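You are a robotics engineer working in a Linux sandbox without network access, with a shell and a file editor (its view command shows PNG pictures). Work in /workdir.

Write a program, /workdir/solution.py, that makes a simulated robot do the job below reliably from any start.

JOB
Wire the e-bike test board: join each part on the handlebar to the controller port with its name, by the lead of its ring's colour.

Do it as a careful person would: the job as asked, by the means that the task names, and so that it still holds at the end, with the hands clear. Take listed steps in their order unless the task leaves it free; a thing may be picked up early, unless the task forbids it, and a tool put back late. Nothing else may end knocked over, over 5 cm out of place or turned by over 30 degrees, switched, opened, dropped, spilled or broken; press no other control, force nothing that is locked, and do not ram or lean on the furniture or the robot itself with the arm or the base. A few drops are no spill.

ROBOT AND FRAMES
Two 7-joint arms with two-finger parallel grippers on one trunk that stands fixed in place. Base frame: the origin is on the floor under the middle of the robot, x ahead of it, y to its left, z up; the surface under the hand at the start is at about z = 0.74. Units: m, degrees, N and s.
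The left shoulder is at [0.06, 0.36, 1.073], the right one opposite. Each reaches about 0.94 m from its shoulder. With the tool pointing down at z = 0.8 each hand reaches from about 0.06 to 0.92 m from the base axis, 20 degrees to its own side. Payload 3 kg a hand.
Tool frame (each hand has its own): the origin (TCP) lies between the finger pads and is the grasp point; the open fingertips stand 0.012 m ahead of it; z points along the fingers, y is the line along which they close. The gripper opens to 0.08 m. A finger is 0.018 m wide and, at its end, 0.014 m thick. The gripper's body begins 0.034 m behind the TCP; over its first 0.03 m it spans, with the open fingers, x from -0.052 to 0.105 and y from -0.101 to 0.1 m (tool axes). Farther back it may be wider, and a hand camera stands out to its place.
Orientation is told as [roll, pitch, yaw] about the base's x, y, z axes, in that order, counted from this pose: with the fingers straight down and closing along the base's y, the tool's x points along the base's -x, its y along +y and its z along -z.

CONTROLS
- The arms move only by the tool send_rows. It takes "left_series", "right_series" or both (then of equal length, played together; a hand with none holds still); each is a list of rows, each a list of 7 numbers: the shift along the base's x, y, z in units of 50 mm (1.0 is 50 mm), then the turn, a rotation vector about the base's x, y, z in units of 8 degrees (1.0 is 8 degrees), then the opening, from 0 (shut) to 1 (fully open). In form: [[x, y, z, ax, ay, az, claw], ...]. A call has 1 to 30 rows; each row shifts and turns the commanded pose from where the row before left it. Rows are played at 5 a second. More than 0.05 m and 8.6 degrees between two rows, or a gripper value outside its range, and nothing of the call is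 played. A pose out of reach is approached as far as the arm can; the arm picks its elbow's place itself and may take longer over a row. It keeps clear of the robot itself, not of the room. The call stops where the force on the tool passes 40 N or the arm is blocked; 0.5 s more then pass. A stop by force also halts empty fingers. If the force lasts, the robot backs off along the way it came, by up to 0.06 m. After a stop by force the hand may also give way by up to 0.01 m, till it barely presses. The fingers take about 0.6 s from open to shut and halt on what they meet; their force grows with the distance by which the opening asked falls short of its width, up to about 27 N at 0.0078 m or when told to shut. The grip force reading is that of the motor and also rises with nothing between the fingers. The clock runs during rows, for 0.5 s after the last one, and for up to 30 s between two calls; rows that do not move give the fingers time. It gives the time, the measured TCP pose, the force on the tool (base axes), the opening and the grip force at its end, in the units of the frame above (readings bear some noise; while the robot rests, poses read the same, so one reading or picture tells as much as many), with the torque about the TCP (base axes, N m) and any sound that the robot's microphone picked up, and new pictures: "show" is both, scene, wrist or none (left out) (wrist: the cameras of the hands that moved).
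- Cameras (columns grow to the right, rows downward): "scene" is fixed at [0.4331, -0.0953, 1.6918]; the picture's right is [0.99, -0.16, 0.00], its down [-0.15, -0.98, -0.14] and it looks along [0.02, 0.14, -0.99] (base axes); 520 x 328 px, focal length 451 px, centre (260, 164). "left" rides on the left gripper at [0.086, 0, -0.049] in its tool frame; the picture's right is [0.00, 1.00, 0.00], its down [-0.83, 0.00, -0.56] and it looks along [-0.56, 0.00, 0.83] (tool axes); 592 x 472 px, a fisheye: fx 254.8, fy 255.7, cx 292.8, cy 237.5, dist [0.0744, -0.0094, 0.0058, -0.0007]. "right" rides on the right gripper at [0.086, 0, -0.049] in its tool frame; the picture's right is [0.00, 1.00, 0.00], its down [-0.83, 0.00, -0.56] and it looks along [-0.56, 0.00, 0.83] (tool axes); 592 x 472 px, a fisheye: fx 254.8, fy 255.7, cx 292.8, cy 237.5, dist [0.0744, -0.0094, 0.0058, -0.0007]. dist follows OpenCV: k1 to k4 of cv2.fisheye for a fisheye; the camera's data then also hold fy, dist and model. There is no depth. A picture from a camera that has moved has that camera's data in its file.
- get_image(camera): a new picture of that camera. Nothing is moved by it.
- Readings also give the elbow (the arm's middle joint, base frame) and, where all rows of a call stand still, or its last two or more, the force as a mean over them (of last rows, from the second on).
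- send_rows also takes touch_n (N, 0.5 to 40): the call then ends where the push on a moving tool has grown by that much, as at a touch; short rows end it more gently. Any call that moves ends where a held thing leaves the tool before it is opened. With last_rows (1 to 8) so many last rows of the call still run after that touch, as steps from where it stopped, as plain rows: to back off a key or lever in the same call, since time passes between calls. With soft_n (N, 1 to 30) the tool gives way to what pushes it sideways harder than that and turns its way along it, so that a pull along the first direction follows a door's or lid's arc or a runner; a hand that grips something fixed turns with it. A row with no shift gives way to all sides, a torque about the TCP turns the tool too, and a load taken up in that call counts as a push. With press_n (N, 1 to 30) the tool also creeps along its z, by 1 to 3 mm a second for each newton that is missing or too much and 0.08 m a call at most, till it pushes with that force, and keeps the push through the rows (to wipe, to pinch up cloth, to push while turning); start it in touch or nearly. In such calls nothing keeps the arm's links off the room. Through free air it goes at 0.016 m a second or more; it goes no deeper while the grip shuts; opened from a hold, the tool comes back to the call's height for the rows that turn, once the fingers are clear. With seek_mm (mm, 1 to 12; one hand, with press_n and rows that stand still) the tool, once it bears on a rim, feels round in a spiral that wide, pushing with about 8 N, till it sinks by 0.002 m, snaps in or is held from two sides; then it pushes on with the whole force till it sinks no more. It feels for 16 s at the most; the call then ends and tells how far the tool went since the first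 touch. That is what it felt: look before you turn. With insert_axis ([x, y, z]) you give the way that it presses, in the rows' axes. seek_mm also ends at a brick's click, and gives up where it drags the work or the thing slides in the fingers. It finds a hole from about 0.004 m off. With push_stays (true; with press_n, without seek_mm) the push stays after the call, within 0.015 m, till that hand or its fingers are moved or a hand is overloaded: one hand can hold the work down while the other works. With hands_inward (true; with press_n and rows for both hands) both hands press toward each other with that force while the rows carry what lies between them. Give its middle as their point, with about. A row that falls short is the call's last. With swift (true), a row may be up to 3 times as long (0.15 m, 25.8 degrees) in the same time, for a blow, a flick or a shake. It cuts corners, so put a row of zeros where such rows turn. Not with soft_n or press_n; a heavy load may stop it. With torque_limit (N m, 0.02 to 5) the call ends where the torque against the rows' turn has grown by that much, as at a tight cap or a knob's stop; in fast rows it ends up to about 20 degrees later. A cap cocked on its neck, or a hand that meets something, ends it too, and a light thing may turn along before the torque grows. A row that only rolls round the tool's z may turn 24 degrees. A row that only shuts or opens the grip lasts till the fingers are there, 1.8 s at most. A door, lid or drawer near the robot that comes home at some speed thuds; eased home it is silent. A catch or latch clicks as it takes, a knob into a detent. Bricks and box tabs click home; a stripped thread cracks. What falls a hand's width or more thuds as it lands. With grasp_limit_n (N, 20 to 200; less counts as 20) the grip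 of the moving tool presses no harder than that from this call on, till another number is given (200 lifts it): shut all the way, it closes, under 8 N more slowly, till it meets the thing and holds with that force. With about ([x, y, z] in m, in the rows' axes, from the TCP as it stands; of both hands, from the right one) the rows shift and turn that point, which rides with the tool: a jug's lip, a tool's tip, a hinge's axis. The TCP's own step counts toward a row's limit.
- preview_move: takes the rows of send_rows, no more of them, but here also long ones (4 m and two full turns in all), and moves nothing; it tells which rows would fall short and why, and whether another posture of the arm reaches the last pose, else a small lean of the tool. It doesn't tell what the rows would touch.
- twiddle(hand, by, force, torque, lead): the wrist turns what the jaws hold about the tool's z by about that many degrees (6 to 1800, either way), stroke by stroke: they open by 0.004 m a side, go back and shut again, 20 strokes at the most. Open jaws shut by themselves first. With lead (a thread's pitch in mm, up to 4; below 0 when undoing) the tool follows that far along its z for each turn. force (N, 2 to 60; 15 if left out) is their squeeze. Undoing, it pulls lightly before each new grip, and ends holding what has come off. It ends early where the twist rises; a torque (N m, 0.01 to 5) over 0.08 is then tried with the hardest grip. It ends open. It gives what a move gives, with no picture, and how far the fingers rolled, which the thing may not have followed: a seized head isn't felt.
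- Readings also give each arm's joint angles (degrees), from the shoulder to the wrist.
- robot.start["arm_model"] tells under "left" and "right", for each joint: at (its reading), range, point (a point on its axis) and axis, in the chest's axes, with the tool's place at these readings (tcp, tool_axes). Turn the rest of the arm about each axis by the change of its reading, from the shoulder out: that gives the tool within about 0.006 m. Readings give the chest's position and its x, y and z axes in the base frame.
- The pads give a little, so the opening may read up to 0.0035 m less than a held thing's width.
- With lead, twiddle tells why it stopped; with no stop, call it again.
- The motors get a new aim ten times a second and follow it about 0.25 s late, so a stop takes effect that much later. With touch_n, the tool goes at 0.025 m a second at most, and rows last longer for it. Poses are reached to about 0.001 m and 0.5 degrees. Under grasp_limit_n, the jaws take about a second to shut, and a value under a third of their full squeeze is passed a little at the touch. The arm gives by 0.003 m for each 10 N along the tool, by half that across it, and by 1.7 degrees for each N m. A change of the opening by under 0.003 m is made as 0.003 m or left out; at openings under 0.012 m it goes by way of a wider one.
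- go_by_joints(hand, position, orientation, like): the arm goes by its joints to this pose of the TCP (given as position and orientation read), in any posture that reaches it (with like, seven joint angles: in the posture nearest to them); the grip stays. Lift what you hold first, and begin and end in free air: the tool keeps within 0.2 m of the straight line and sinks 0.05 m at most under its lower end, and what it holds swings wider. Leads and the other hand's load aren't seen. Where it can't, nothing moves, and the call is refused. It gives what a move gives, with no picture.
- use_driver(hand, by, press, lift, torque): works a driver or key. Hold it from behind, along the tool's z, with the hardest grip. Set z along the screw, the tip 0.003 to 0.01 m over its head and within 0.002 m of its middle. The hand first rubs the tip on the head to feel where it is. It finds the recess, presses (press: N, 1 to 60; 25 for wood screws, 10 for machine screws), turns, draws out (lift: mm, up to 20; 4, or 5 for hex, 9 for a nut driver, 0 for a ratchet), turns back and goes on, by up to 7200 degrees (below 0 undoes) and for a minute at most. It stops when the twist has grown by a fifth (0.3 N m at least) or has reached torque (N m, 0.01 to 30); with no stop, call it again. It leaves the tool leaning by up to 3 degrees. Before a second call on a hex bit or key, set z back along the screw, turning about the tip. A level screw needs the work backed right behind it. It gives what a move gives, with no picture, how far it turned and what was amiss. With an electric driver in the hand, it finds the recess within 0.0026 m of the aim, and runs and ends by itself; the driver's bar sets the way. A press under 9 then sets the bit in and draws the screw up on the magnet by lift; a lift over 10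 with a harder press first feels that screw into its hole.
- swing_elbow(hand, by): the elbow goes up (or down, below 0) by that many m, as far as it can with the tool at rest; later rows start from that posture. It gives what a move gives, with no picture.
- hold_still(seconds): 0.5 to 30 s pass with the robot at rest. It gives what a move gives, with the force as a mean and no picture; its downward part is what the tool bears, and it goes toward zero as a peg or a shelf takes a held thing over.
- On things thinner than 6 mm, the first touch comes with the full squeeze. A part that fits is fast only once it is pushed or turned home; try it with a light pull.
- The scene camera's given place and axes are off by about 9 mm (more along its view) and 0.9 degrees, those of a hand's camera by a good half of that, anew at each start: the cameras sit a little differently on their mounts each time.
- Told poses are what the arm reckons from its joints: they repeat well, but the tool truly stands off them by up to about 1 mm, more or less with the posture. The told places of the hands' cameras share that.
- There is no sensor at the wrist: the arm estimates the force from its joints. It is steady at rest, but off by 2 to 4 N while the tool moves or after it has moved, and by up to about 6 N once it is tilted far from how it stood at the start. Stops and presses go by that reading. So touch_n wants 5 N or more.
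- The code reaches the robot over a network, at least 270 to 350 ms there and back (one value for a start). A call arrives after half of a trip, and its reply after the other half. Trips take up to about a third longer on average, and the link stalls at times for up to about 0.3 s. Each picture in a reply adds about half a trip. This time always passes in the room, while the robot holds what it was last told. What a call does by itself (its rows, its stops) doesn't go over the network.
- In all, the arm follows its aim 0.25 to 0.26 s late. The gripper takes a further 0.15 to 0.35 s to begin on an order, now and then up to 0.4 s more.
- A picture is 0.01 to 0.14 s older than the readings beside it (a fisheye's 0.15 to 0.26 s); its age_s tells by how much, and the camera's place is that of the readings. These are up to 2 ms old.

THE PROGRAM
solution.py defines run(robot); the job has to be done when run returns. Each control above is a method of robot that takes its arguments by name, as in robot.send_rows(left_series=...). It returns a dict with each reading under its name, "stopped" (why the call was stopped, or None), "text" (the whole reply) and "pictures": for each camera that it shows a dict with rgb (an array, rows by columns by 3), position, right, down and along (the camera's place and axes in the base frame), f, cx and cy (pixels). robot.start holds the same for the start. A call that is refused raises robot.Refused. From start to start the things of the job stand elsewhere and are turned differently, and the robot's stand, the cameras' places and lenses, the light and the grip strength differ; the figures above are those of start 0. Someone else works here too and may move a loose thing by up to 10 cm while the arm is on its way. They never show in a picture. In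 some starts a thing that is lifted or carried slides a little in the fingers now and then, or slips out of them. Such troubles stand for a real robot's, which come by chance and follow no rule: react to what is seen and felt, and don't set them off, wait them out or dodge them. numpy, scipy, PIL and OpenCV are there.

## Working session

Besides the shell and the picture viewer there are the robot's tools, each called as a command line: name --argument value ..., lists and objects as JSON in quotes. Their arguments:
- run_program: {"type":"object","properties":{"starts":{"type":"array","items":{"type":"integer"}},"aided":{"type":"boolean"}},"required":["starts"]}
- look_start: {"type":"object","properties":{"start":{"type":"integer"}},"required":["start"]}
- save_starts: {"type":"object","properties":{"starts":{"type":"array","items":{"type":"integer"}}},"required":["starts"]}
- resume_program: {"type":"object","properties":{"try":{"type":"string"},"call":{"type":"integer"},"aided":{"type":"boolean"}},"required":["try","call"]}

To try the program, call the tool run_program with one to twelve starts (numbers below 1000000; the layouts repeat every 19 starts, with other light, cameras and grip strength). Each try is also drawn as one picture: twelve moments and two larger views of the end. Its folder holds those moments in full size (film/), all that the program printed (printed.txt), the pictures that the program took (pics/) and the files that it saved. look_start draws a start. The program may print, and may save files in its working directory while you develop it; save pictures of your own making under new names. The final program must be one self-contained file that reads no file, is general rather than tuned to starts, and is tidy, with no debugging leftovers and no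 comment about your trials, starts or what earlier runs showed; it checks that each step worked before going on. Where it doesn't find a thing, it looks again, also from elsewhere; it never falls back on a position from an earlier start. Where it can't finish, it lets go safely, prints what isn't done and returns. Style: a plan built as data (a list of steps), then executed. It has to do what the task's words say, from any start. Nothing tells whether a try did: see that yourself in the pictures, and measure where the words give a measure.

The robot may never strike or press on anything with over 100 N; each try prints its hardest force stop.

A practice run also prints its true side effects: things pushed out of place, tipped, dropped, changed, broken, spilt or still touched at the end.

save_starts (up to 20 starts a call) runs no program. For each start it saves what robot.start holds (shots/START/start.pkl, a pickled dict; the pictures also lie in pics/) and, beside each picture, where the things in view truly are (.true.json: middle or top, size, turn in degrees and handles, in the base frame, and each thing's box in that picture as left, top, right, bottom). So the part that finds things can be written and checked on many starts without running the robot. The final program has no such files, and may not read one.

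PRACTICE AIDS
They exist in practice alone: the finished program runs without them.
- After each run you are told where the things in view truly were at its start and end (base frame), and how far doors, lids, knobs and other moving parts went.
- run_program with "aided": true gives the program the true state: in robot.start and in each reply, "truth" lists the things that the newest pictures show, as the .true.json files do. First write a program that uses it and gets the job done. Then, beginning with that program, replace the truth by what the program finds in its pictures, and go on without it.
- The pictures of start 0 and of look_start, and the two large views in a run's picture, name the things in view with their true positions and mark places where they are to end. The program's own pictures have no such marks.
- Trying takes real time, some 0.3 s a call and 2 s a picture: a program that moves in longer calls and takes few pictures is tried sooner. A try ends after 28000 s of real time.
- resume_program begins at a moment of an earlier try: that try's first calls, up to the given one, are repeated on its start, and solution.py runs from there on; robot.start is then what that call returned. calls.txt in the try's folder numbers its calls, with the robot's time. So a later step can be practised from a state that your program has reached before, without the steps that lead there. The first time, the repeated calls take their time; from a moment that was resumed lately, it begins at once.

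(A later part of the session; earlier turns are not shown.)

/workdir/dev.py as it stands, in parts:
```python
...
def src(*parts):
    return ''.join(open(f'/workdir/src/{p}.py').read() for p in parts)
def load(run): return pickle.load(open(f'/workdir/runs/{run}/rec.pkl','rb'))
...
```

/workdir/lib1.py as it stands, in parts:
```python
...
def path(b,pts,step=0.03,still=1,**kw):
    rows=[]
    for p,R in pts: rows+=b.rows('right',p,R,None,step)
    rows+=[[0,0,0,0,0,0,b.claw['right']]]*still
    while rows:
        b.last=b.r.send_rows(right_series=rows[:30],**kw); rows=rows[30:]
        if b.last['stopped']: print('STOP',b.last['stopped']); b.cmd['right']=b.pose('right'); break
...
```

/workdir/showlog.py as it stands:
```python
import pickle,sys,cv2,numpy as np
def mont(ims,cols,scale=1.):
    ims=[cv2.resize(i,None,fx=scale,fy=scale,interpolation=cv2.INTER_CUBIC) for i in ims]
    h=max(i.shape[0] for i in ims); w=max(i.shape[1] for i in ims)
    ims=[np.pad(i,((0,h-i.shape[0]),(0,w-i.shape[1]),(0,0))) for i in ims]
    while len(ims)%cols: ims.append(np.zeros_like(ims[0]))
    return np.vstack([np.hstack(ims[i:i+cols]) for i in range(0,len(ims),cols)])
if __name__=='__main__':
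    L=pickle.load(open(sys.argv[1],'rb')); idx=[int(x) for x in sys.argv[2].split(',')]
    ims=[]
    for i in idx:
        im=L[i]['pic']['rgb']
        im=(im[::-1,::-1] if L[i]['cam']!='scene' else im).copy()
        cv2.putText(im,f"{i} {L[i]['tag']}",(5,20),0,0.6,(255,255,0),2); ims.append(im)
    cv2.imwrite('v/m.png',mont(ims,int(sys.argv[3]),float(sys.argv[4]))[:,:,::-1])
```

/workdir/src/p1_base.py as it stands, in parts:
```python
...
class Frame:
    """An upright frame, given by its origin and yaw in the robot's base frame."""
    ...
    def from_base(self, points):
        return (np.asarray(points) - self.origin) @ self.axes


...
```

```bash
cd /workdir && cat src/p4_leads.py src/p5_grasp.py src/dev_rec.py; cat tl.py edit.py; cp -r src src_bak3
```

```text
# ------------------------------------------------------------------------------------------------ leads

BODY_HALF, BODY_RADIUS, BOOT_LENGTH, PIN_LENGTH = 0.014, 0.0065, 0.010, 0.010


def box_corners(low, high):
    return np.array([[x, y, z] for x in (low[0], high[0]) for y in (low[1], high[1]) for z in (low[2], high[2])])


def finger_boxes(width):
    """The pads and the fingers behind them, as (low, high) corners in the tool frame."""
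    inner = width / 2
    right = [((-0.009, inner, -0.012), (0.009, inner + 0.014, 0.012)),
             ((-0.010, inner + 0.004, -0.022), (0.010, inner + 0.021, -0.012)),
             ((-0.011, inner + 0.008, -0.036), (0.011, inner + 0.027, -0.022))]
    return right + [((low[0], -high[1], low[2]), (high[0], -low[1], high[2])) for low, high in right]


class Look(View):
    """A hand camera's view with its pixels sorted: the leads' colours, black, and what the hand itself hides."""

    def __init__(self, picture, frame, mount, palette, tcp, axes, width):
        super().__init__(picture, frame, mount)
        self.covers, self.black = palette.classify(self.rgb)
        self.coloured = np.sum(self.covers, 0)
        hidden = (ndimage.maximum_filter(self.rgb.max(2), 9) < 14).astype(np.uint8)
        palm = [((-0.03, y, -0.07), (0.03, y + 0.02, -0.033)) for y in np.arange(-0.11, 0.1, 0.02)]
        for box in finger_boxes(width) + palm:
            outline = cv2.convexHull(self.project(tcp + box_corners(*box) @ axes.T).round().astype(np.int32))
            cv2.fillConvexPoly(hidden, outline, 1)
        self.hidden = hidden.astype(bool)


@dataclass
class Plug:
    lead: int
    centre: np.ndarray
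    heading: float
    pitch: float = 0.0
    score: float = 0.0

    @property
    def axis(self):
        return direction(self.heading, self.pitch)

    def section(self, *rings):
        """Points on circles round the axis, each given as (distance ahead of the centre, radius)."""
        side = direction(self.heading + 90)
        angles = np.arange(12)[:, None] * (math.pi / 6)
        circle = np.cos(angles) * side + np.sin(angles) * np.cross(self.axis, side)
        return np.vstack([self.centre + ahead * self.axis + radius * circle for ahead, radius in rings])

    def body(self):
        return self.section((-BODY_HALF, BODY_RADIUS + 0.0003), (BODY_HALF, BODY_RADIUS + 0.0003))

    def boot(self):
        return self.section((-BODY_HALF, 0.005), (-BODY_HALF - BOOT_LENGTH, 0.003))

    def surface(self, cable=0.0):
        """Points all over the pin, the body, the boot and a length of cable."""
        profile = [(-0.024 - cable, 0.0025), (-0.024, 0.003), (-0.0141, 0.005), (-0.014, BODY_RADIUS),
                   (0.014, BODY_RADIUS), (0.0141, 0.0027), (0.024, 0.0027)]
        places = np.arange(profile[0][0], 0.0241, 0.002)
        return self.section(*zip(places, np.interp(places, *zip(*profile))))

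    def cable(self):
        return self.section((-BODY_HALF - BOOT_LENGTH, 0.0026), (-BODY_HALF - BOOT_LENGTH - 0.016, 0.0055))


def outline_distance(corners, pixels):
    """How far pixels lie outside (above zero) the convex outline of some corners."""
    hull = cv2.convexHull(corners.astype(np.float32), returnPoints=False)[:, 0]
    edges = corners[np.roll(hull, -1)] - corners[hull]
    normals = np.c_[edges[:, 1], -edges[:, 0]] / np.maximum(np.linalg.norm(edges, axis=1), 1e-9)[:, None]
    return (normals @ pixels.T - (normals * corners[hull]).sum(1)[:, None]).max(0)


class Patch:
    """The pixels of one look round a plug, for comparing them with its silhouette."""

    def __init__(self, look, plug, margin):
        self.look = look
        self.scale = look.focal[0] / np.linalg.norm(plug.centre - look.position)
        reach = BODY_HALF + BOOT_LENGTH
        corners = look.project(plug.section((-reach, BODY_RADIUS), (reach, BODY_RADIUS)))
        low = np.maximum(corners.min(0) - margin * self.scale, 0).astype(int)
        high = np.minimum(corners.max(0) + margin * self.scale, look.black.shape[::-1]).astype(int)
        stride = max(1, round(self.scale * 0.0006))
        pixels = np.mgrid[low[0]:max(low[0], high[0]):stride, low[1]:max(low[1], high[1]):stride].reshape(2, -1).T
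        pixels = pixels[outline_distance(corners, pixels) < margin * self.scale]
        at = (pixels[:, 1], pixels[:, 0])
        self.pixels, self.cover, self.black = pixels.astype(float), look.covers[plug.lead][at], look.black[at]
        self.weight = (1 - look.coloured[at] + self.cover) * np.maximum(~look.hidden[at], self.cover)
        self.softness = 0.45 + 0.00015 * self.scale
        self.unit = stride / (self.scale * 0.001)

    def silhouettes(self, plug):
        """How much of each pixel the body, the boot and the first bit of cable cover."""
        body, boot, cable = (0.5 - 0.5 * np.tanh(outline_distance(self.look.project(part), self.pixels) / (2 * self.softness))
                             for part in (plug.body(), plug.boot(), plug.cable()))
        if plug.axis @ (plug.centre - BODY_HALF * plug.axis - self.look.position) > 0:
            return body * (1 - boot) * (1 - cable), boot * (1 - cable), cable
        return body, boot * (1 - body), cable * (1 - boot) * (1 - body)

    def residuals(self, plug):
        body, boot, cable = self.silhouettes(plug)
        colour = body + cable * self.cover - self.cover
        return (np.stack([colour, 0.8 * boot * (1 - self.black)]) * self.weight * math.sqrt(self.unit)).ravel()

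    def evidence(self, plug):
        """Sums of (agreement, area) for the body being coloured, its surroundings not, and the boot being black."""
        body, boot, cable = self.silhouettes(plug)
        near = abs(outline_distance(self.look.project(plug.body()), self.pixels) / self.scale - 0.004) < 0.0018
        areas = np.stack([body > 0.7, near & (boot + cable < 0.15), boot > 0.6]) * self.weight * self.unit ** 2
        return np.c_[(areas * [self.cover, 1 - self.cover, self.black]).sum(1), areas.sum(1)]


def fit_plug(looks, start, spread=(0.01, 0.01, 0.01, 30.0, 15.0), margin=0.006):
    """Refine a plug's pose on its silhouettes.

    `spread` tells how far the pose may plausibly be from `start`: along the plug, sideways, up, in heading and pitch.
    """
    patches = [patch for patch in (Patch(look, start, margin) for look in looks) if len(patch.pixels) > 30]
    if not patches:
        return Plug(start.lead, start.centre, start.heading, start.pitch)
    side = direction(start.heading + 90)
    basis = np.array([start.axis, side, np.cross(start.axis, side)])
    steps = np.array([0.001, 0.001, 0.001, 3.0, 3.0])

    def posed(x):
        x = x * steps
        return Plug(start.lead, start.centre + x[:3] @ basis, start.heading + x[3], start.pitch + x[4])

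    def residuals(x):
        return np.concatenate([patch.residuals(posed(x)) for patch in patches] + [1.5 * x * steps / spread])

    x, now, damping = np.zeros(5), residuals(np.zeros(5)), 1.0
    for _ in range(14):
        slope = np.stack([(residuals(x + 0.15 * nudge) - now) / 0.15 for nudge in np.eye(5)], 1)
        change = -np.linalg.solve(slope.T @ slope + damping * np.eye(5), slope.T @ now)
        tries = [(residuals(x + stride * change), stride) for stride in (1.0, 2.5)]
        after, stride = min(tries, key=lambda t: t[0] @ t[0])
        if after @ after < now @ now:
            x, now = x + stride * change, after
        else:
            damping *= 8
        if np.abs(change).max() < 0.03:
            break
    plug = posed(x)
    plug.score = plug_score(patches, plug)
    return plug


def plug_score(patches, plug):
    """Near 1 where the pictures show a plug in this pose; a bare cable stays under about 0.5."""
    agreement, area = sum(patch.evidence(plug) for patch in patches).T
    body, around, _ = agreement / (area + 5.0)
    return body + around - 1 - 0.5 * (area[2] - agreement[2]) / (area[2] + 5.0)


def carve(looks, lead_count):
    """For each lead the points that all looks agree to be of its colour, and how thick it appears there."""
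    step = 0.003
    voxels = np.mgrid[-0.33:0.5:step, -0.29:0.048:step, 0.002:0.125:step].reshape(3, -1).T.astype(np.float32)
    possible = np.full(len(voxels), 2 ** lead_count - 1, np.uint8)
    sightings = []
    for look in looks:
        masks = [(cover > 0.5).astype(np.uint8) for cover in look.covers]
        seen = sum(cv2.dilate(mask, np.ones((3, 3))) << lead for lead, mask in enumerate(masks))
        allowed = np.where(look.hidden | (look.coloured > 0.5), 255, seen).astype(np.uint8)
        pixels = look.project(voxels).round().astype(np.int32) + 1
        at = (pixels[:, 1].clip(0, seen.shape[0] + 1), pixels[:, 0].clip(0, seen.shape[1] + 1))
        possible &= np.pad(allowed, 1, constant_values=255)[at]
        keep = possible > 0
        voxels, possible = voxels[keep], possible[keep]
        sightings.append((look, masks, np.pad(seen, 1)))
    clouds = []
    for lead in range(lead_count):
        points = voxels[possible >> lead & 1 > 0]
        votes, radii = np.zeros(len(points)), np.zeros(len(points))
        for look, masks, seen in sightings:
            pixels = look.project(points).round().astype(np.int32) + 1
            at = (pixels[:, 1].clip(0, seen.shape[0] - 1), pixels[:, 0].clip(0, seen.shape[1] - 1))
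            votes += seen[at] >> lead & 1
            depth = np.pad(cv2.distanceTransform(masks[lead], cv2.DIST_L2, 5), 1)[at]
            radii += depth * np.linalg.norm(points - look.position, axis=1) / look.focal[0]
        sure = votes >= np.where((points[:, 2] > 0.016) & (radii < 0.0045 * votes), len(looks), len(looks) - 1)
        sure &= (points[:, 1] < 0.02) | (points[:, 2] < RINGS[0, 2] - 0.014)
        clouds.append((points[sure].astype(float), radii[sure] / votes[sure]))
    return clouds


def find_plugs(looks, lead, points, radii, wanted):
    """Up to `wanted` plugs of a lead, found by fitting the thickest places of its cloud."""
    plugs, open_ = [], radii > 0.0038
    for _ in range(wanted + 3):
        if len(plugs) == wanted or not open_.any():
            break
        peak = points[np.argmax(radii * open_)]
        lump = open_ & (np.linalg.norm(points - peak, axis=1) < 0.026)
        open_ &= ~lump
        weights = (radii[lump] - 0.0035) ** 2
        centre = np.average(points[lump], 0, weights)
        patches = [Patch(look, Plug(lead, centre, 0.0), 0.02) for look in looks]
        patches = [patch for patch in patches if len(patch.pixels)]
        guesses = [Plug(lead, centre, heading, pitch) for heading in range(-180, 180, 20)
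                   for pitch in ((0,) if centre[2] < 0.022 else (0, -45))]
        guess = max(guesses, key=lambda plug: plug_score(patches, plug))
        fits = [fit_plug(looks, plug) for plug in (guess, Plug(lead, centre, guess.heading + 180, -guess.pitch))]
        plug = fit_plug(looks, max(fits, key=lambda plug: plug.score))
        if plug.score > 0.5 and all(np.linalg.norm(plug.centre - other.centre) > 0.012 for other in plugs):
            plug.heading = wrap(plug.heading)
            if abs(plug.pitch) < 6 and abs(plug.centre[2] - BODY_RADIUS) < 0.003:
                plug.centre[2], plug.pitch = BODY_RADIUS, 0.0
            plugs.append(plug)
    return plugs


# ----------------------------------------------------------------------------------------------- grasps

TABLE_FRONT, TABLE_LEFT = -0.215, -0.245
CABLE_THICKNESS = 0.005
FIXTURES = ([((-0.243, -0.006, -0.01), (0.243, 0.11, 0.012)),       # base plate
             ((-0.105, 0.0, 0.0), (0.105, 0.05, 0.066)),            # controller
             ((-0.24, 0.062, 0.08), (0.24, 0.09, 0.11)),            # handlebar
             ((-0.22, 0.068, 0.11), (0.27, 0.11, 0.172))]           # what stands on the parts
            + [((u - 0.01, 0.06, 0.0), (u + 0.01, 0.09, 0.115)) for u in (-0.135, 0.135)]
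            + [((u - 0.029, 0.052, 0.075), (u + 0.029, 0.1, 0.162)) for u in RINGS[:, 0]])
HAND_BOXES = [((-0.024, -0.104, -0.06), (0.024, 0.1, -0.034)),      # palm
              ((-0.03, -0.104, -0.1), (0.03, 0.1, -0.06)),
              ((-0.052, -0.018, -0.084), (-0.03, 0.018, -0.046)),   # boss in front
              ((0.03, -0.02, -0.085), (0.112, 0.02, -0.064)),       # camera
              ((0.08, -0.02, -0.064), (0.102, 0.02, -0.051)),
              ((-0.055, -0.055, -0.2), (0.055, 0.055, -0.1))]       # wrist


def box_surface(boxes, step=0.009):
    """Points spread over the faces of boxes."""
    points = []
    for low, high in boxes:
        ticks = [np.linspace(a, b, math.ceil((b - a) / step) + 1) for a, b in zip(low, high)]
        grid = np.stack(np.meshgrid(*ticks), -1).reshape(-1, 3)
        points.append(grid[((grid == low) | (grid == high)).any(1)])
    return np.vstack(points)


def box_distance(points, boxes):
    """Each point's distance to the nearest box; below zero inside one."""
    nearest = np.full(len(points), np.inf)
    for low, high in boxes:
        beyond = np.maximum(low - points, points - high)
        nearest = np.minimum(nearest, np.linalg.norm(beyond.clip(0), axis=1) + beyond.max(1).clip(None, 0))
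    return nearest


HAND_POINTS = box_surface(HAND_BOXES[:-1]), box_surface(HAND_BOXES[-1:], 0.03)


def hand_fits(pose, opening, fixtures):
    """Whether the hand keeps off the table and the fixtures in this pose and while it comes down to it."""
    axes = tool_axes(*pose[3:])
    body = pose[:3] + np.vstack(HAND_POINTS) @ axes.T
    fingers = pose[:3] + box_surface(finger_boxes(opening)) @ axes.T
    over_table = (body[:, 1] > TABLE_FRONT - 0.01) & (body[:, 0] > TABLE_LEFT - 0.01)
    if (body[over_table, 2] < 0.012).any():
        return False
    columns = [((*low[:2], -1.0), high) for low, high in fixtures]
    body = body[(body[:, 1] > -0.05) & (body[:, 2] < 0.18)]
    return (box_distance(body, columns) > 0.003).all() and (box_distance(fingers, columns) > 0.0005).all()


@dataclass
class Grasp:
    plug: Plug
    pose: np.ndarray
    opening: float
    cost: float
    square: bool


@dataclass
class Scene:
    """What a survey showed: for each lead its cloud of points and its loose plugs."""
    clouds: list
    plugs: list
    fixtures: list = field(default_factory=lambda: list(FIXTURES))

    def without(self, leads):
        return Scene([cloud[:0] if lead in leads else cloud for lead, cloud in enumerate(self.clouds)],
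                     [[] if lead in leads else plugs for lead, plugs in enumerate(self.plugs)], self.fixtures)

    def is_right_end(self, plug):
        others = [other for other in self.plugs[plug.lead] if other is not plug]
        return plug.centre[0] > others[0].centre[0] if others else abs(wrap(plug.heading)) < 90

    def clutter(self, plug):
        """Points of the other plugs and of the other cables round a plug."""
        solids = [other.surface() for plugs in self.plugs for other in plugs if other is not plug]
        cables = [cloud for lead, cloud in enumerate(self.clouds) if lead != plug.lead]
        return [points[np.linalg.norm(points - plug.centre, axis=1) < 0.16]
                for points in (np.vstack(solids + [np.zeros((0, 3))]), np.vstack(cables))]


def crowding(pose, opening, solids, cables):
    """The cost of what lies where the hand comes down: up to 4 for a cable that may be caught, 10 for a plug."""
    flat = tool_axes(pose[3], 0.0)
    sin = math.sin(math.radians(pose[4]))

    def under(points, centre, half_length, half_width, floor):
        local = (points - pose[:3]) @ flat
        return ((abs(local[:, 0] - centre) < half_length) & (abs(local[:, 1]) < half_width) & (points[:, 2] > floor)).sum()

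    tips = pose[2] - tip_depth(pose[4])
    floor = tips + 0.003 if tips > CABLE_THICKNESS else -1.0
    cost = 10.0 * min(1.0, under(solids, -0.012 * sin, 0.0095, opening / 2 + 0.014, -1.0) / 3)
    cost += min(2.0, 0.02 * under(cables, -0.012 * sin, 0.0095, opening / 2 + 0.014, floor))
    cost += min(2.0, 0.1 * under(cables, -0.012 * sin, 0.0095, opening / 2 + 0.002, floor))
    cost += 0.002 * under(cables, 0.04 * sin, 0.03, 0.1, pose[2] + 0.025)
    return cost + 0.002 * under(cables, 0.09, 0.04, 0.02, pose[2] + 0.05 - 0.1 * sin)


def tip_depth(lean):
    """How far the lowest edge of the fingertips is below the TCP."""
    return 0.012 * math.cos(math.radians(lean)) + 0.009 * abs(math.sin(math.radians(lean)))


def grasp_pose(plug, heading, lean, ahead=0.0, aside=0.0, above=0.0008):
    """The tool pose whose fingertips end just above the underside of the plug."""
    centre = plug.centre + ahead * plug.axis + aside * direction(plug.heading + 90)
    underside = max(centre[2] - BODY_RADIUS, 0.0) if centre[2] > -0.01 else centre[2] - BODY_RADIUS
    return np.r_[centre[:2], underside + tip_depth(lean) + above, heading, lean]


def best_grasp(grasps, scene, arm):
    """The cheapest of some grasps that the arm reaches and the hand has room for."""
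    for grasp in sorted(grasps, key=lambda g: g.cost):
        grasp.pose[3] = arm.nearest_heading(grasp.pose)
        if arm.reaches(grasp.pose) and hand_fits(grasp.pose, grasp.opening, scene.fixtures):
            return grasp
    return None


def square_grasp(plug, tilt, scene, arm):
    """A grasp across the plug's body that leaves its pin free, with the hand leaning by `tilt` against it."""
    clutter, grasps = scene.clutter(plug), []
    for ahead in (-0.006, -0.009, -0.012, -0.004):
        for opening, aside in ((0.022, 0.0), (0.018, 0.0), (0.02, 0.0015), (0.02, -0.0015)):
            pose = grasp_pose(plug, plug.heading, tilt + plug.pitch, ahead, aside)
            cost = crowding(pose, opening, *clutter) + 60 * abs(ahead + 0.006) + 50 * (0.022 - opening + abs(aside))
            grasps.append(Grasp(plug, pose, opening, cost, square=True))
    return best_grasp(grasps, scene, arm)


def any_grasp(plug, scene, arm):
    """A grasp from any side, maybe above a neighbouring cable, good enough for moving the plug to a better place."""
    clutter, grasps, surface = scene.clutter(plug), [], plug.surface(cable=0.02)
    skews = (0, 20, -20, 35, -35, 48, -48, 60, -60)
    postures = [(lean, 0.0008) for lean in (-20, 0, 15, 28)] + [(0, CABLE_THICKNESS + 0.0007)]
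    offsets = ((0, 0), (0.005, 0), (-0.005, 0), (0, 0.003), (0, -0.003))
    for skew, flip, (lean, above), (ahead, aside) in itertools.product(skews, (0, 180), postures, offsets):
        pose = grasp_pose(plug, plug.heading + skew + flip, lean, ahead, aside, above)
        shift = 0.008 * math.sin(math.radians(lean))
        pose[:3] -= shift * direction(pose[3])
        local = (surface - pose[:3]) @ tool_axes(pose[3], 0.0)
        opening = 2 * abs(local[abs(local[:, 0] + shift) < 0.0115, 1]).max() + 0.005
        cost = (crowding(pose, opening, *clutter) + (skew / 45) ** 2 + abs(lean - 10) / 60 + flip / 900
                + 60 * abs(ahead) + 100 * abs(aside) + 50 * above)
        if opening < FULL_OPENING:
            grasps.append(Grasp(plug, pose, opening, cost, square=False))
    return best_grasp(grasps, scene, arm)


def choose_grasp(scene, lead, tilt, arm):
    """The best way to take a loose plug of a lead: rather the right one than the left, and rather squarely."""
    grasps = []
    for plug in scene.plugs[lead]:
        options = [square_grasp(plug, tilt, scene, arm)]
        if options[0] is None or options[0].cost > 1.5:
            options.append(any_grasp(plug, scene, arm))
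        for grasp in filter(None, options):
            grasp.cost += (0.0 if grasp.square else 1.2) + (0.0 if scene.is_right_end(plug) else 5.0)
            grasps.append(grasp)
    return min(grasps, key=lambda grasp: grasp.cost, default=None)


@dataclass
class Hold:
    """How a plug sits in the fingers: how far its centre is ahead of and below the TCP, and the hand's lean on it."""
    lead: int
    ahead: float
    below: float
    tilt: float

    @classmethod
    def of(cls, plug, pose):
        offset = plug.centre - pose[:3]
        return cls(plug.lead, offset @ direction(pose[3], plug.pitch), offset @ direction(pose[3], plug.pitch - 90),
                   pose[4] - plug.pitch)

    def offset(self, heading, pitch):
        return self.ahead * direction(heading, pitch) + self.below * direction(heading, pitch - 90)

    def plug(self, pose):
        """Where the plug is when the tool has this pose."""
        pitch = pose[4] - self.tilt
        return Plug(self.lead, pose[:3] + self.offset(pose[3], pitch), pose[3], pitch)

    def pose(self, centre, heading):
        """The tool pose that puts the plug there, level."""
        return np.r_[centre - self.offset(heading, 0.0), heading, self.tilt]

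    def seen(self, view, palette, pose):
        """The hold as the hand camera shows it while the plug faces the board; None where it is not made out.

        Down the plug's middle line there are three edges: the tops of its body, of its black boot and of its cable.
        """
        plug, heights = self.plug(pose), span(0.026, 0.0002)
        rear = plug.centre - BODY_HALF * plug.axis
        chroma = palette.chroma(view.sample(plane(rear, U, Z, span(0.0012, 0.0004), heights)).mean(1), self.lead)
        slope = ndimage.gaussian_filter1d(chroma, 2, order=1)
        slope /= ndimage.maximum_filter1d(chroma, 15) + 0.12 * chroma.max() + 1e-6
        lift, pitch = np.meshgrid(span(0.009, 0.0001), np.radians(np.arange(-14, 28, 0.5)))
        _, behind, above = (view.position - rear) * (1, -1, 1)

        def edge(ahead, radius):
            n = BODY_HALF + ahead * np.cos(pitch) - radius * np.sin(pitch)
            z = lift + ahead * np.sin(pitch) + radius * np.cos(pitch)
            return np.interp(above + (z - above) * behind / (behind + n), heights, slope)

        match = edge(-BODY_HALF, 0.0045) - edge(BODY_HALF, BODY_RADIUS) - 0.5 * edge(-BODY_HALF - BOOT_LENGTH, 0.0024)
        best = np.unravel_index(match.argmax(), match.shape)
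        if match[best] < 0.16:
            return None
        return Hold.of(Plug(self.lead, plug.centre + lift[best] * Z, plug.heading, math.degrees(pitch[best])), pose)


import pickle as _pickle, traceback as _tb, time as _time, dataclasses as _dc
_NOTES = []; _R = [None]
def _plain(x):
    if isinstance(x, Step): return (x.action.__name__, x.arguments, x.lead)
    if isinstance(x, Frame): return (x.origin.copy(), x.yaw)
    if _dc.is_dataclass(x): return {k: _plain(v) for k, v in vars(x).items()}
    if isinstance(x, (list, tuple)): return [_plain(v) for v in x]
    if isinstance(x, np.ndarray): return x.copy()
    return x
def note(*a): _NOTES.append((len(_R[0].calls), *_plain(a)))
class _Rec:
    def __init__(s, robot):
        s._r = robot; s.start = dict(robot.start); s.Refused = robot.Refused; s.calls = []
        s.start.setdefault('arm_model', {'left': {'point': [[0.06, 0.36, 0]]}, 'right': {'point': [[0.06, -0.36, 0]]}})
    def __getattr__(s, name):
        f = getattr(s._r, name)
        def call(**kw):
            import inspect
            where = [fr.function for fr in inspect.stack(0)[1:7]]
            r = f(**kw)
            s.calls.append((name, kw, dict(r), where))
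            return r
        return call
_real_run = run
def run(robot):
    rec = _R[0] = _Rec(robot); t0 = _time.time()
    try:
        _real_run(rec)
    except Exception:
        print(_tb.format_exc()[-400:])
    finally:
        print('real s', round(_time.time() - t0), 'cpu', round(_time.process_time()), 'sim', max([c[2].get('t', 0) for c in rec.calls] + [0]))
        _pickle.dump((rec.start, rec.calls, _NOTES), open('rec.pkl', 'wb'))
from dev import *
import numpy as np
exec(src('p1_base'))
np.set_printoptions(suppress=True,precision=1,linewidth=220)
names=['orange','yellow','green','blue','red']
def I(v): return '('+','.join(f'{x:.0f}' for x in v)+')'
def F(v): return '('+','.join(f'{x:.1f}' for x in v)+')'
def pose(p): return I(np.r_[p[:3]*1e3,p[3:]])
def timeline(run,verbose=0,lo=0,hi=10**9):
    st,calls,notes=load(run)
    fr=[n for n in notes if n[1]=='scene']; f=Frame(*fr[-1][3]) if fr else Frame()
    def truth(i,lead,near=None):
        for c in calls[:i][::-1]:
            if c[0]=='get_image' and 'truth' in c[2]:
                t=true_plugs(c[2]['truth'],f,names[lead])
                if near is None: return t
                return min(t,key=lambda t:np.linalg.norm(t[0]-near)) if t else None
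        return [] if near is None else None
    def tp(t): return I(np.r_[t[0]*1e3,wrap(t[1]),t[2]]) if t else '-'
    def pl(p): return I(np.r_[p['centre']*1e3,wrap(p['heading']),p['pitch']])+f"{p['score']:.2f}"
    def T(i): return next((c[2]['t'] for c in calls[:i][::-1] if 't' in c[2]),0)
    lead=None; seats=[]; done=0
    for n in notes+[(len(calls),'end')]:
        i,k=n[:2]
        for j in range(done,i):
            name,kw,r,where=calls[j]
            if not lo<=j<=hi: continue
            odd=name=='send_rows' and 'press_n' not in kw and (r.get('stopped') or 'heard' in r['text'])
            if name=='send_rows' and 'right_series' in kw and (odd or verbose):
                o=r['right_orientation']; heard=[l for l in r['text'].split('\n') if l.startswith('heard')]
                print(f"    #{j} t{r['t']:.0f} {'/'.join(w for w in where[1:4] if w not in('move','run','execute'))} {pose(np.r_[f.from_base(r['right_position']),wrap(o[2]-f.yaw),-o[1],o[0]])} F{I(np.array(r['right_ft_force'])@f.axes)} w{r['right_gripper_width']*1e3:.1f} {(r['stopped'] or '').split(':',1)[-1][:45]} {heard or ''}")
            elif name=='get_image' and verbose and lead is not None and 'truth' in r: print(f'    #{j} {kw["camera"]}',*[tp(t) for t in truth(j+1,lead)])
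        done=i
        if k=='step': lead=n[2][2]
        if not lo<=i<=hi: seats=[]; continue
        if k=='step':
            if n[2][0] in('take',) or verbose: print(f'#{i} t{T(i):.0f}',n[2][0],n[2][1],names[lead] if lead is not None else '')
        elif k=='seat':
            if (n[4] and (n[6]<0.25 or abs(n[5][1])>0.006)) or (not n[4] and n[6]>0.3): seats.append(f"{n[3]}{'*' if n[4] else '?'}{n[5][1]*1e3:.1f}/{n[6]:.2f}")
        elif k=='scene':
            ps=n[2]['plugs']; print(f'  #{i} sv',''.join(str(len(p)) for p in ps),' '.join(seats),end=' '); seats=[]
            loose=lambda ts:[t for t in ts if np.linalg.norm(MARKS-0.014*N-t[0],axis=1).min()>0.004]
            print(*(['found',*[pl(p) for p in ps[lead]],'true',*[tp(t) for t in loose(truth(i,lead))]] if lead is not None else []))
        elif k=='hover':
            g=n[2]; print(f"  #{i} hover {'sq' if g['square'] else 'pinch'} {pose(g['pose'])} o{g['opening']*1e3:.0f} c{g['cost']:.1f} fit {pl(n[3])} true {tp(truth(i,lead,g['plug']['centre']))}")
        elif k=='hold':
            h,p,q=n[2:5]; t=truth(i,lead,p[:3]); rel=lambda c:F(np.array([c[0]-p[0],c[1]-p[1],p[2]-c[2]])*1e3)
            print(f"  #{i} hold ({h['ahead']*1e3:.1f},{h['below']*1e3:.1f},p{p[4]-h['tilt']:.0f}) "+(f"seen ({q['below']*1e3:.1f},p{p[4]-q['tilt']:.0f})" if q else 'unseen')+""+(f" true {rel(t[0])} p{t[2]:.0f}" if t else ''))
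        elif k=='seek':
            s,near,end,want,text=n[2:7]; print(f"  #{i} seek {s} end-want {F((end-want)[:3]*1e3)} {'SNAP' if 'snap' in text else 'NO'} {T(i)-T(i-1):.0f}s")
        elif k=='column':
            if abs(n[3])>1e-6: print(f'  column {n[3]*1e3:.0f}')
        elif k=='touch': print(f'  t{n[2]}',end='')
        elif k!='end': print('  ',k,*n[2:])
if __name__=='__main__': timeline(sys.argv[1],*map(int,sys.argv[2:]))
def sub(path,*pairs):
    s=open(path).read()
    for a,b in pairs:
        assert s.count(a)==1,(s.count(a),a)
        s=s.replace(a,b)
    open(path,'w').write(s)
def between(path,a,b,new):
    s=open(path).read(); assert s.count(a)==1,(s.count(a),a); i=s.index(a); j=s.index(b,i+1) if b else len(s)
    open(path,'w').write(s[:i]+new+s[j:])
```

```bash
cd /workdir && ls runs | tail -12 && python tl.py 039_start102 | cut -c1-200; cat dev.py
```

```text
035_start110
036_start110
037_start110
038_start110
039_start102
039_start106
039_start109
039_start110
039_start111
039_start113
039_start98
039_start99
   names [1 0 4 2 3] 1.26
  #19 sv 22222  
#19 t30 take (2, 20.0) green
  #21 hover sq (229,-165,15,3,20) o22 c0.0 fit (235,-165,6,3,-1)0.72 true (235,-164,7,3,0)
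  #32 hold (4.9,8.8,p0) seen (8.8,p0) true (-0.1,5.3,8.3) p0
  t3.8  #35 seek 4 end-want (-0.7,0.8,0.2) SNAP 2s
#39 t92 take (2, 28.0) green
  #47 sv 22122  found (336,-127,6,14,0)0.84 true (335,-126,8,14,0)
  #49 hover sq (330,-128,16,14,28) o22 c0.0 fit (336,-127,6,14,-1)0.79 true (335,-126,8,14,0)
  #55 hold (7.2,8.9,p0) seen (9.4,p0) true (-0.3,7.4,8.2) p0
  t5.4  #58 seek 7 end-want (-0.2,0.2,-1.2) SNAP 2s
#62 t143 take (3, 20.0) blue
  #71 sv 22022  found (-209,-141,6,-178,0)0.84 (145,-131,6,1,0)0.86 true (-211,-140,8,-177,0) (144,-130,8,2,0)
  #73 hover sq (141,-131,15,1,20) o22 c0.4 fit (145,-131,6,3,-0)0.72 true (144,-130,8,2,0)
    #73 t170 send/pick (142,-131,18,1,20,0) F(-1,1,1) w21.7  the force on the tool changed by as much as  
  column -20
  #84 hold (4.0,10.7,p0) seen (11.3,p2) true (-0.4,3.7,10.5) p2
  t4.4  #87 seek 2 end-want (0.3,0.4,-0.7) SNAP 2s
#91 t213 take (3, 28.0) blue
  #100 sv 22012  found (241,-145,6,18,0)0.90 true (241,-145,8,18,0)
  #102 hover sq (235,-147,16,18,28) o22 c0.0 fit (241,-145,6,18,-1)0.86 true (241,-145,8,18,0)
  #108 hold (5.2,8.3,p0) seen (8.1,p1) true (0.6,5.1,6.5) p1
  t5.3  #111 seek 8 end-want (0.2,-0.4,0.4) SNAP 2s
#115 t264 take (0, 20.0) orange
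  #124 sv 22002  found (302,-57,6,23,0)0.81 (-40,-150,6,-169,0)0.76 true (-41,-150,8,-168,0) (302,-56,7,21,0)
  #126 hover pinch (298,-58,16,23,28) o18 c1.5 fit (302,-57,6,22,-1)0.90 true (302,-56,7,21,0)
  #140 sv 22002  found (-31,-149,6,-174,0)0.76 (321,-120,6,1,0)0.76 true (-33,-148,8,-173,0) (321,-120,7,-1,0)
  #142 hover sq (315,-120,15,1,20) o22 c0.0 fit (320,-120,6,-1,-1)0.89 true (321,-120,7,-1,0)
    #142 t326 send/pick (315,-120,14,1,20,0) F(-2,0,3) w21.5  the force on the tool changed by as much as  
  #153 hold (5.7,7.9,p0) seen (8.4,p0) true (-0.2,4.6,7.2) p0
  t4.0  #156 seek 1 end-want (-0.2,0.9,0.2) SNAP 2s
#160 t368 take (0, 28.0) orange
  #168 sv 12002  found (217,-139,6,11,0)0.87 true (217,-139,8,11,0)
  #170 hover sq (211,-140,16,11,28) o22 c0.0 fit (217,-139,6,11,-1)0.90 true (217,-139,8,11,0)
  #176 hold (5.3,9.3,p0) seen (9.0,p0) true (0.1,4.7,8.0) p1
  t5.4  #179 seek 5 end-want (-0.0,-0.1,0.2) SNAP 2s
#183 t418 take (1, 20.0) yellow
  #192 sv 02002 5*4.4/0.21 found (-198,-50,6,177,0)0.85 (156,-57,6,1,0)0.80 true (-199,-50,7,179,0) (156,-57,7,-0,0)
  #194 hover pinch (151,-57,18,181,0) o18 c4.0 fit (156,-57,6,-0,1)0.87 true (156,-57,7,-0,0)
  #208 sv 02002 5*4.7/0.15 found (-62,-77,6,169,0)0.88 (289,-126,6,1,0)0.73 true (-63,-77,8,169,0) (289,-126,7,-0,0)
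  #210 hover sq (283,-126,15,1,20) o22 c0.0 fit (288,-127,6,-0,-1)0.91 true (289,-126,7,-0,0)
  #221 hold (7.0,7.8,p0) seen (8.3,p2) true (0.3,6.9,7.6) p3
  t8.8  #224 seek 0 end-want (0.2,0.7,1.1) SNAP 6s
#227 t524 take (1, 28.0) yellow
  #236 sv 01002 5*4.1/0.20 found (179,-137,6,11,0)0.83 true (178,-138,8,11,0)
  #238 hover sq (173,-138,16,11,28) o22 c0.0 fit (179,-138,6,11,-1)0.90 true (178,-138,8,11,0)
  #244 hold (5.2,8.6,p0) seen (8.4,p1) true (0.0,5.7,7.5) p1
  t5.5  #247 seek 6 end-want (0.1,-0.3,0.1) SNAP 2s
#251 t574 take (4, 20.0) red
  #259 sv 00002 5*4.2/0.20 found (-130,-41,6,180,0)0.88 (224,-43,6,5,0)0.86 true (-132,-41,8,-179,0) (224,-44,8,2,0)
  #261 hover pinch (221,-45,16,25,28) o27 c1.9 fit (225,-44,6,3,-1)0.89 true (224,-44,8,2,0)
  #275 sv 00002 5*4.6/0.18 found (299,-109,6,1,0)0.86 (-52,-65,6,169,0)0.93 true (-53,-65,8,170,0) (299,-109,7,-1,0)
  #277 hover sq (293,-109,15,1,20) o22 c0.0 fit (299,-109,6,-0,-1)0.80 true (299,-109,7,-1,0)
    #278 t636 send/grip/close_on (295,-109,14,1,20,0) F(-1,0,-0) w12.0  the force on the tool passed its limit at 40 
  column -60
  #288 hold (4.7,7.8,p0) seen (8.7,p4) true (0.1,5.3,7.9) p4
  t5.9  #291 seek 3 end-want (0.0,-0.3,0.6) SNAP 2s
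#295 t678 take (4, 28.0) red
  #304 sv 00001 5*4.0/0.17 found (246,-119,6,39,0)0.88 true (246,-118,8,40,0)
  #306 hover sq (241,-123,16,39,28) o22 c0.0 fit (246,-119,6,40,-1)0.86 true (246,-118,8,40,0)
  #312 hold (6.5,9.1,p0) seen (9.4,p0) true (-0.2,7.0,8.4) p0
  t5.8  #315 seek 9 end-want (-0.1,-0.8,-0.2) SNAP 2s
   pressed 5 [-0.  -0.6  0.7]
   pressed 6 [ 0.1 -0.7  0.6]
   pressed 7 [ 0.1 -0.6  0.6]
   pressed 8 [-0.  -0.7  0.6]
   pressed 9 [-0.  -0.5  0.7]
  #366 sv 00000 5*4.5/0.18 found true
import pickle,sys,time,glob
from showlog import mont
def src(*parts):
    return ''.join(open(f'/workdir/src/{p}.py').read() for p in parts)
def load(run): return pickle.load(open(f'/workdir/runs/{run}/rec.pkl','rb'))
def pics_of(calls,cam='right'):
    out=[]; last=None
    for name,kw,r,where in calls:
        if name=='get_image':
            if kw['camera']==cam: out.append(dict(r['pictures'][cam],truth=r.get('truth'),read=last,where=where))
        elif 't' in r: last=r
    return out
def look_of(G,p,f,m,pal):
    r=p['read']; o=r['right_orientation']
    return G['Look'](p,f,m,pal,f.from_base(r['right_position']),f.axes.T@G['tool_axes'](o[2],-o[1],o[0]),r['right_gripper_width'])
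def true_plugs(truth,f,name):
    return [(f.from_base(t['centre']),t['yaw']+90-f.yaw,t['tilt']-90) for t in truth if t['name']==name+' plug']
```

```bash
cd /workdir && python tl.py 039_start102 1 274 281 | cut -c1-220; python - <<'E'
from dev import *
st,calls,notes=load('039_start102')
for j in (277,278,279):
    print(j,calls[j][0],{k:v for k,v in calls[j][1].items() if 'series' not in k}); print(calls[j][2]['text'][:900])
E
ls runs/039_start102; cat runs/039_start102/printed.txt
```

```text
    #274 right (-53,-65,8,170,0) (299,-109,7,-1,0)
  #275 sv 00002 5*4.6/0.18 found (299,-109,6,1,0)0.86 (-52,-65,6,169,0)0.93 true (-53,-65,8,170,0) (299,-109,7,-1,0)
    #275 t630 send/travel (295,-108,69,1,20,0) F(-2,1,1) w21.7  
    #276 right (-53,-65,8,170,0) (299,-109,7,-1,0)
  #277 hover sq (293,-109,15,1,20) o22 c0.0 fit (299,-109,6,-0,-1)0.80 true (299,-109,7,-1,0)
    #277 t634 send/pick (295,-109,14,1,20,0) F(-1,0,1) w21.7  
    #278 t636 send/grip/close_on (295,-109,14,1,20,0) F(-1,0,-0) w12.0  the force on the tool passed its limit at 40 
#279 t636 draw_out (3,) red
    #279 t640 send/carry (420,-115,340,15,50,0) F(-1,3,1) w11.8  
#280 t640 lay_tail (3,) red
    #280 t642 send/carry (420,-115,372,15,50,0) F(-0,3,-0) w11.8  
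    #281 t645 send/carry (370,-70,358,90,50,-0) F(-1,1,-1) w11.8  
277 send_rows {'touch_n': 7}
t: 634.5
left_position: [0.2502, 0.6, 1.1004]
left_orientation: [0.0, 0.0, 0.1]
left_ft_force: [0.8, -1.0, -1.0]
left_torque: [0.1, 0.02, 0.02]
left_gripper_width: 0.08
left_gripper_force: 0.0
left_joint angles: [-19.2, -52.2, -26.7, 153.9, -21.5, 76.1, -30.9]
left_elbow: [-0.1459, 0.328, 1.3248]
right_position: [0.8457, -0.2296, 0.7536]
right_orientation: [0.2, -20.0, -44.2]
right_ft_force: [-0.1, 0.7, 1.3]
right_torque: [-0.2, 0.3, 0.02]
right_gripper_width: 0.0217
right_gripper_force: 0.1
right_joint angles: [18.5, 67.7, -10.8, 62.8, -11.0, 39.8, 67.3]
right_elbow: [0.371, -0.2719, 1.118]
right joints allow a turn about the tool's z of: [60.0, -290.0]
chest position: [0.0, -0.0001, 1.073]
chest axes: [[1.0, 0.0, 0.0], [0.0, 1.0, 0.0], [0.0, 0.0, 1.0]]
278 send_rows {}
t: 635.9
left_position: [0.2502, 0.6, 1.1004]
left_orientation: [0.0, 0.0, 0.1]
left_ft_force: [0.8, -1.0, -1.0]
left_mean force: [0.83, -0.95, -1.04]
left_torque: [0.09, 0.0, 0.01]
left_gripper_width: 0.08
left_gripper_force: 0.1
left_joint angles: [-19.2, -52.2, -26.7, 153.9, -21.5, 76.1, -30.9]
left_elbow: [-0.1459, 0.328, 1.3248]
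right_position: [0.8455, -0.2301, 0.7536]
right_orientation: [0.2, -19.9, -44.2]
right_ft_force: [-0.7, 0.8, -0.2]
right_mean force: [-0.62, 0.64, 3.24]
right_torque: [-0.1, 0.21, -0.03]
right_gripper_width: 0.012
right_gripper_force: 36.9
right_joint angles: [18.5, 67.6, -10.8, 62.9, -11.0, 39.9, 67.2]
right_elbow: [0.371, -0.2719, 1.118]
right joints allow a turn about the tool's z of: [60.0, -290.0]
chest position: [0.0, -0.0001, 1.073]
chest axes: [[1.0, 0.0, 0.0], [0.0, 1.0, 0.0], [0.0, 0.0, 1.0]]
stops so far: 1, the hardest at 40 N
stopped in row 1 (r
279 send_rows {}
t: 639.6
left_position: [0.2503, 0.6, 1.1004]
left_orientation: [0.0, 0.0, 0.1]
left_ft_force: [2.0, -0.7, -0.4]
left_torque: [0.05, 0.23, 0.04]
left_gripper_width: 0.08
left_gripper_force: 0.1
left_joint angles: [-19.2, -52.2, -26.7, 153.9, -21.5, 76.1, -30.9]
left_elbow: [-0.1459, 0.328, 1.3248]
right_position: [0.9299, -0.3233, 1.0795]
right_orientation: [0.2, -50.0, -30.4]
right_ft_force: [1.1, 2.6, 1.3]
right_torque: [-0.58, 0.33, -0.35]
right_gripper_width: 0.0118
right_gripper_force: 36.9
right_joint angles: [19.4, 47.9, -23.4, 64.9, -24.4, 31.1, 56.6]
right_elbow: [0.3399, -0.2959, 1.2288]
right joints allow a turn about the tool's z of: [90.0, -280.0]
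chest position: [0.0001, -0.0001, 1.073]
chest axes: [[1.0, 0.0, -0.0001], [0.0, 1.0, 0.0], [0.0001, 0.0, 1.0]]
stops so far: 1, the hardest at 40 N
calls.txt
film
film.png
pics
printed.txt
rec.pkl
solution.py
All five leads are wired.
real s 1632 cpu 53 sim 827.3
```

```bash
cd /workdir && cat > st6.py <<'E'
from dev import *
import numpy as np,os
exec(src('p1_base'))
rows=[]
for run in sorted(os.path.basename(p) for a in sys.argv[1:] for p in glob.glob(f'runs/{a}*')):
    try: st,calls,notes=load(run)
    except Exception as e: continue
    fr=[n for n in notes if n[1]=='scene']
    if not fr: continue
    f=Frame(*fr[-1][3])
    for n in notes:
        if n[1]!='hover': continue
        i,g=n[0],n[2]
        js=[j for j in range(i,min(i+4,len(calls))) if calls[j][0]=='send_rows' and 'pick' in calls[j][3]]
        down=[j for j in js if 'touch_n' in calls[j][1]]; cl=[j for j in js if 'grip' in calls[j][3]]
        if not down or not cl: continue
        d=calls[down[-1]][2]; c=calls[cl[0]][2]
        z=f.from_base(d['right_position'])[2]; z2=f.from_base(c['right_position'])[2]
        rows.append((run,i,g['square'],g['pose'][4],g['cost'],(z-g['pose'][2])*1e3,(z2-g['pose'][2])*1e3,bool(d['stopped']),bool(c['stopped']),c['right_mean force'][2] if 'right_mean force' in c else np.nan,c['right_gripper_width']*1e3,g['pose'][0]))
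sq=[r for r in rows if r[2]]
print(len(rows),len(sq))
dz=np.array([r[5] for r in sq]); print(np.histogram(dz,np.arange(-2.5,5,0.5)))
for r in sq:
    if r[5]>1.2 or r[7] or r[8] or r[9]>4: print(r[0],r[1],'lean %.0f cost %.1f dz %.1f %.1f'%r[3:7],r[7:9],'F %.1f w %.1f u %.2f'%r[9:])
E
python st6.py 039 027 026 025
```

```text
264 215
(array([ 0,  0,  1, 46, 76, 49, 23,  2,  2,  1,  6,  9,  0,  0]), array([-2.5, -2. , -1.5, -1. , -0.5,  0. ,  0.5,  1. ,  1.5,  2. ,  2.5,
        3. ,  3.5,  4. ,  4.5]))
027_start102 69 lean 20 cost 0.4 dz 1.9 0.6 (False, False) F 2.5 w 11.5 u 0.14
027_start105 159 lean 20 cost 1.1 dz 1.9 1.8 (False, False) F 8.8 w 11.6 u 0.24
027_start105 352 lean 28 cost 0.0 dz -0.6 -0.4 (False, False) F 4.2 w 11.9 u 0.20
027_start105 389 lean 20 cost 0.0 dz -0.5 -0.5 (False, False) F 6.3 w 11.6 u 0.30
027_start107 73 lean 28 cost 1.2 dz 2.5 2.3 (True, False) F 4.5 w 11.5 u 0.16
027_start108 46 lean 28 cost 0.5 dz 2.9 2.7 (True, False) F 2.2 w 11.2 u 0.21
027_start109 126 lean 20 cost 0.7 dz 2.7 2.8 (False, False) F 4.0 w 11.2 u 0.15
027_start112 47 lean 28 cost 1.3 dz 3.1 3.2 (True, False) F 2.4 w 11.9 u 0.32
027_start112 150 lean 28 cost 0.3 dz 3.2 3.0 (True, False) F 3.3 w 11.9 u 0.17
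027_start98 261 lean 28 cost 1.3 dz 3.1 2.8 (True, False) F -1.1 w 11.8 u 0.17
027_start98 298 lean 28 cost 0.2 dz 1.2 1.2 (False, False) F -2.6 w 11.5 u 0.13
027_start99 134 lean 20 cost 2.3 dz 3.2 3.1 (True, False) F 4.2 w 11.6 u 0.15
027_start99 311 lean 20 cost 0.1 dz 2.9 2.8 (True, False) F 4.0 w 11.2 u 0.26
027_start99 415 lean 20 cost 0.0 dz -0.2 -0.1 (False, False) F 5.2 w 11.6 u 0.29
039_start102 73 lean 20 cost 0.4 dz 2.9 2.1 (True, False) F 1.1 w 11.2 u 0.14
039_start102 142 lean 20 cost 0.0 dz -0.7 -0.7 (True, False) F 2.6 w 11.8 u 0.31
039_start102 210 lean 20 cost 0.0 dz -0.9 -0.8 (False, False) F 5.3 w 12.0 u 0.28
039_start102 277 lean 20 cost 0.0 dz -0.8 -0.8 (False, True) F 3.2 w 12.0 u 0.29
039_start109 126 lean 20 cost 1.0 dz 2.4 2.3 (True, False) F 2.4 w 11.2 u 0.15
039_start110 74 lean 20 cost 0.0 dz -0.7 -0.7 (False, False) F 4.1 w 12.1 u 0.23
039_start110 224 lean 28 cost 0.2 dz 3.0 2.8 (True, False) F 3.6 w 11.5 u 0.17
039_start98 21 lean 20 cost 0.2 dz 3.0 2.6 (True, False) F 0.3 w 11.5 u 0.15
039_start98 62 lean 20 cost 0.9 dz 3.0 2.9 (True, False) F 0.4 w 11.5 u 0.22
039_start98 103 lean 20 cost 5.0 dz 3.0 3.0 (True, False) F 4.4 w 11.8 u -0.10
039_start98 141 lean 28 cost 1.7 dz 3.2 3.0 (True, False) F -0.3 w 11.8 u 0.21
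039_start98 165 lean 20 cost 0.6 dz 2.7 2.8 (False, False) F 3.4 w 11.8 u 0.14
039_start98 236 lean 20 cost 0.8 dz 1.4 1.0 (False, False) F 0.5 w 12.2 u 0.25
```

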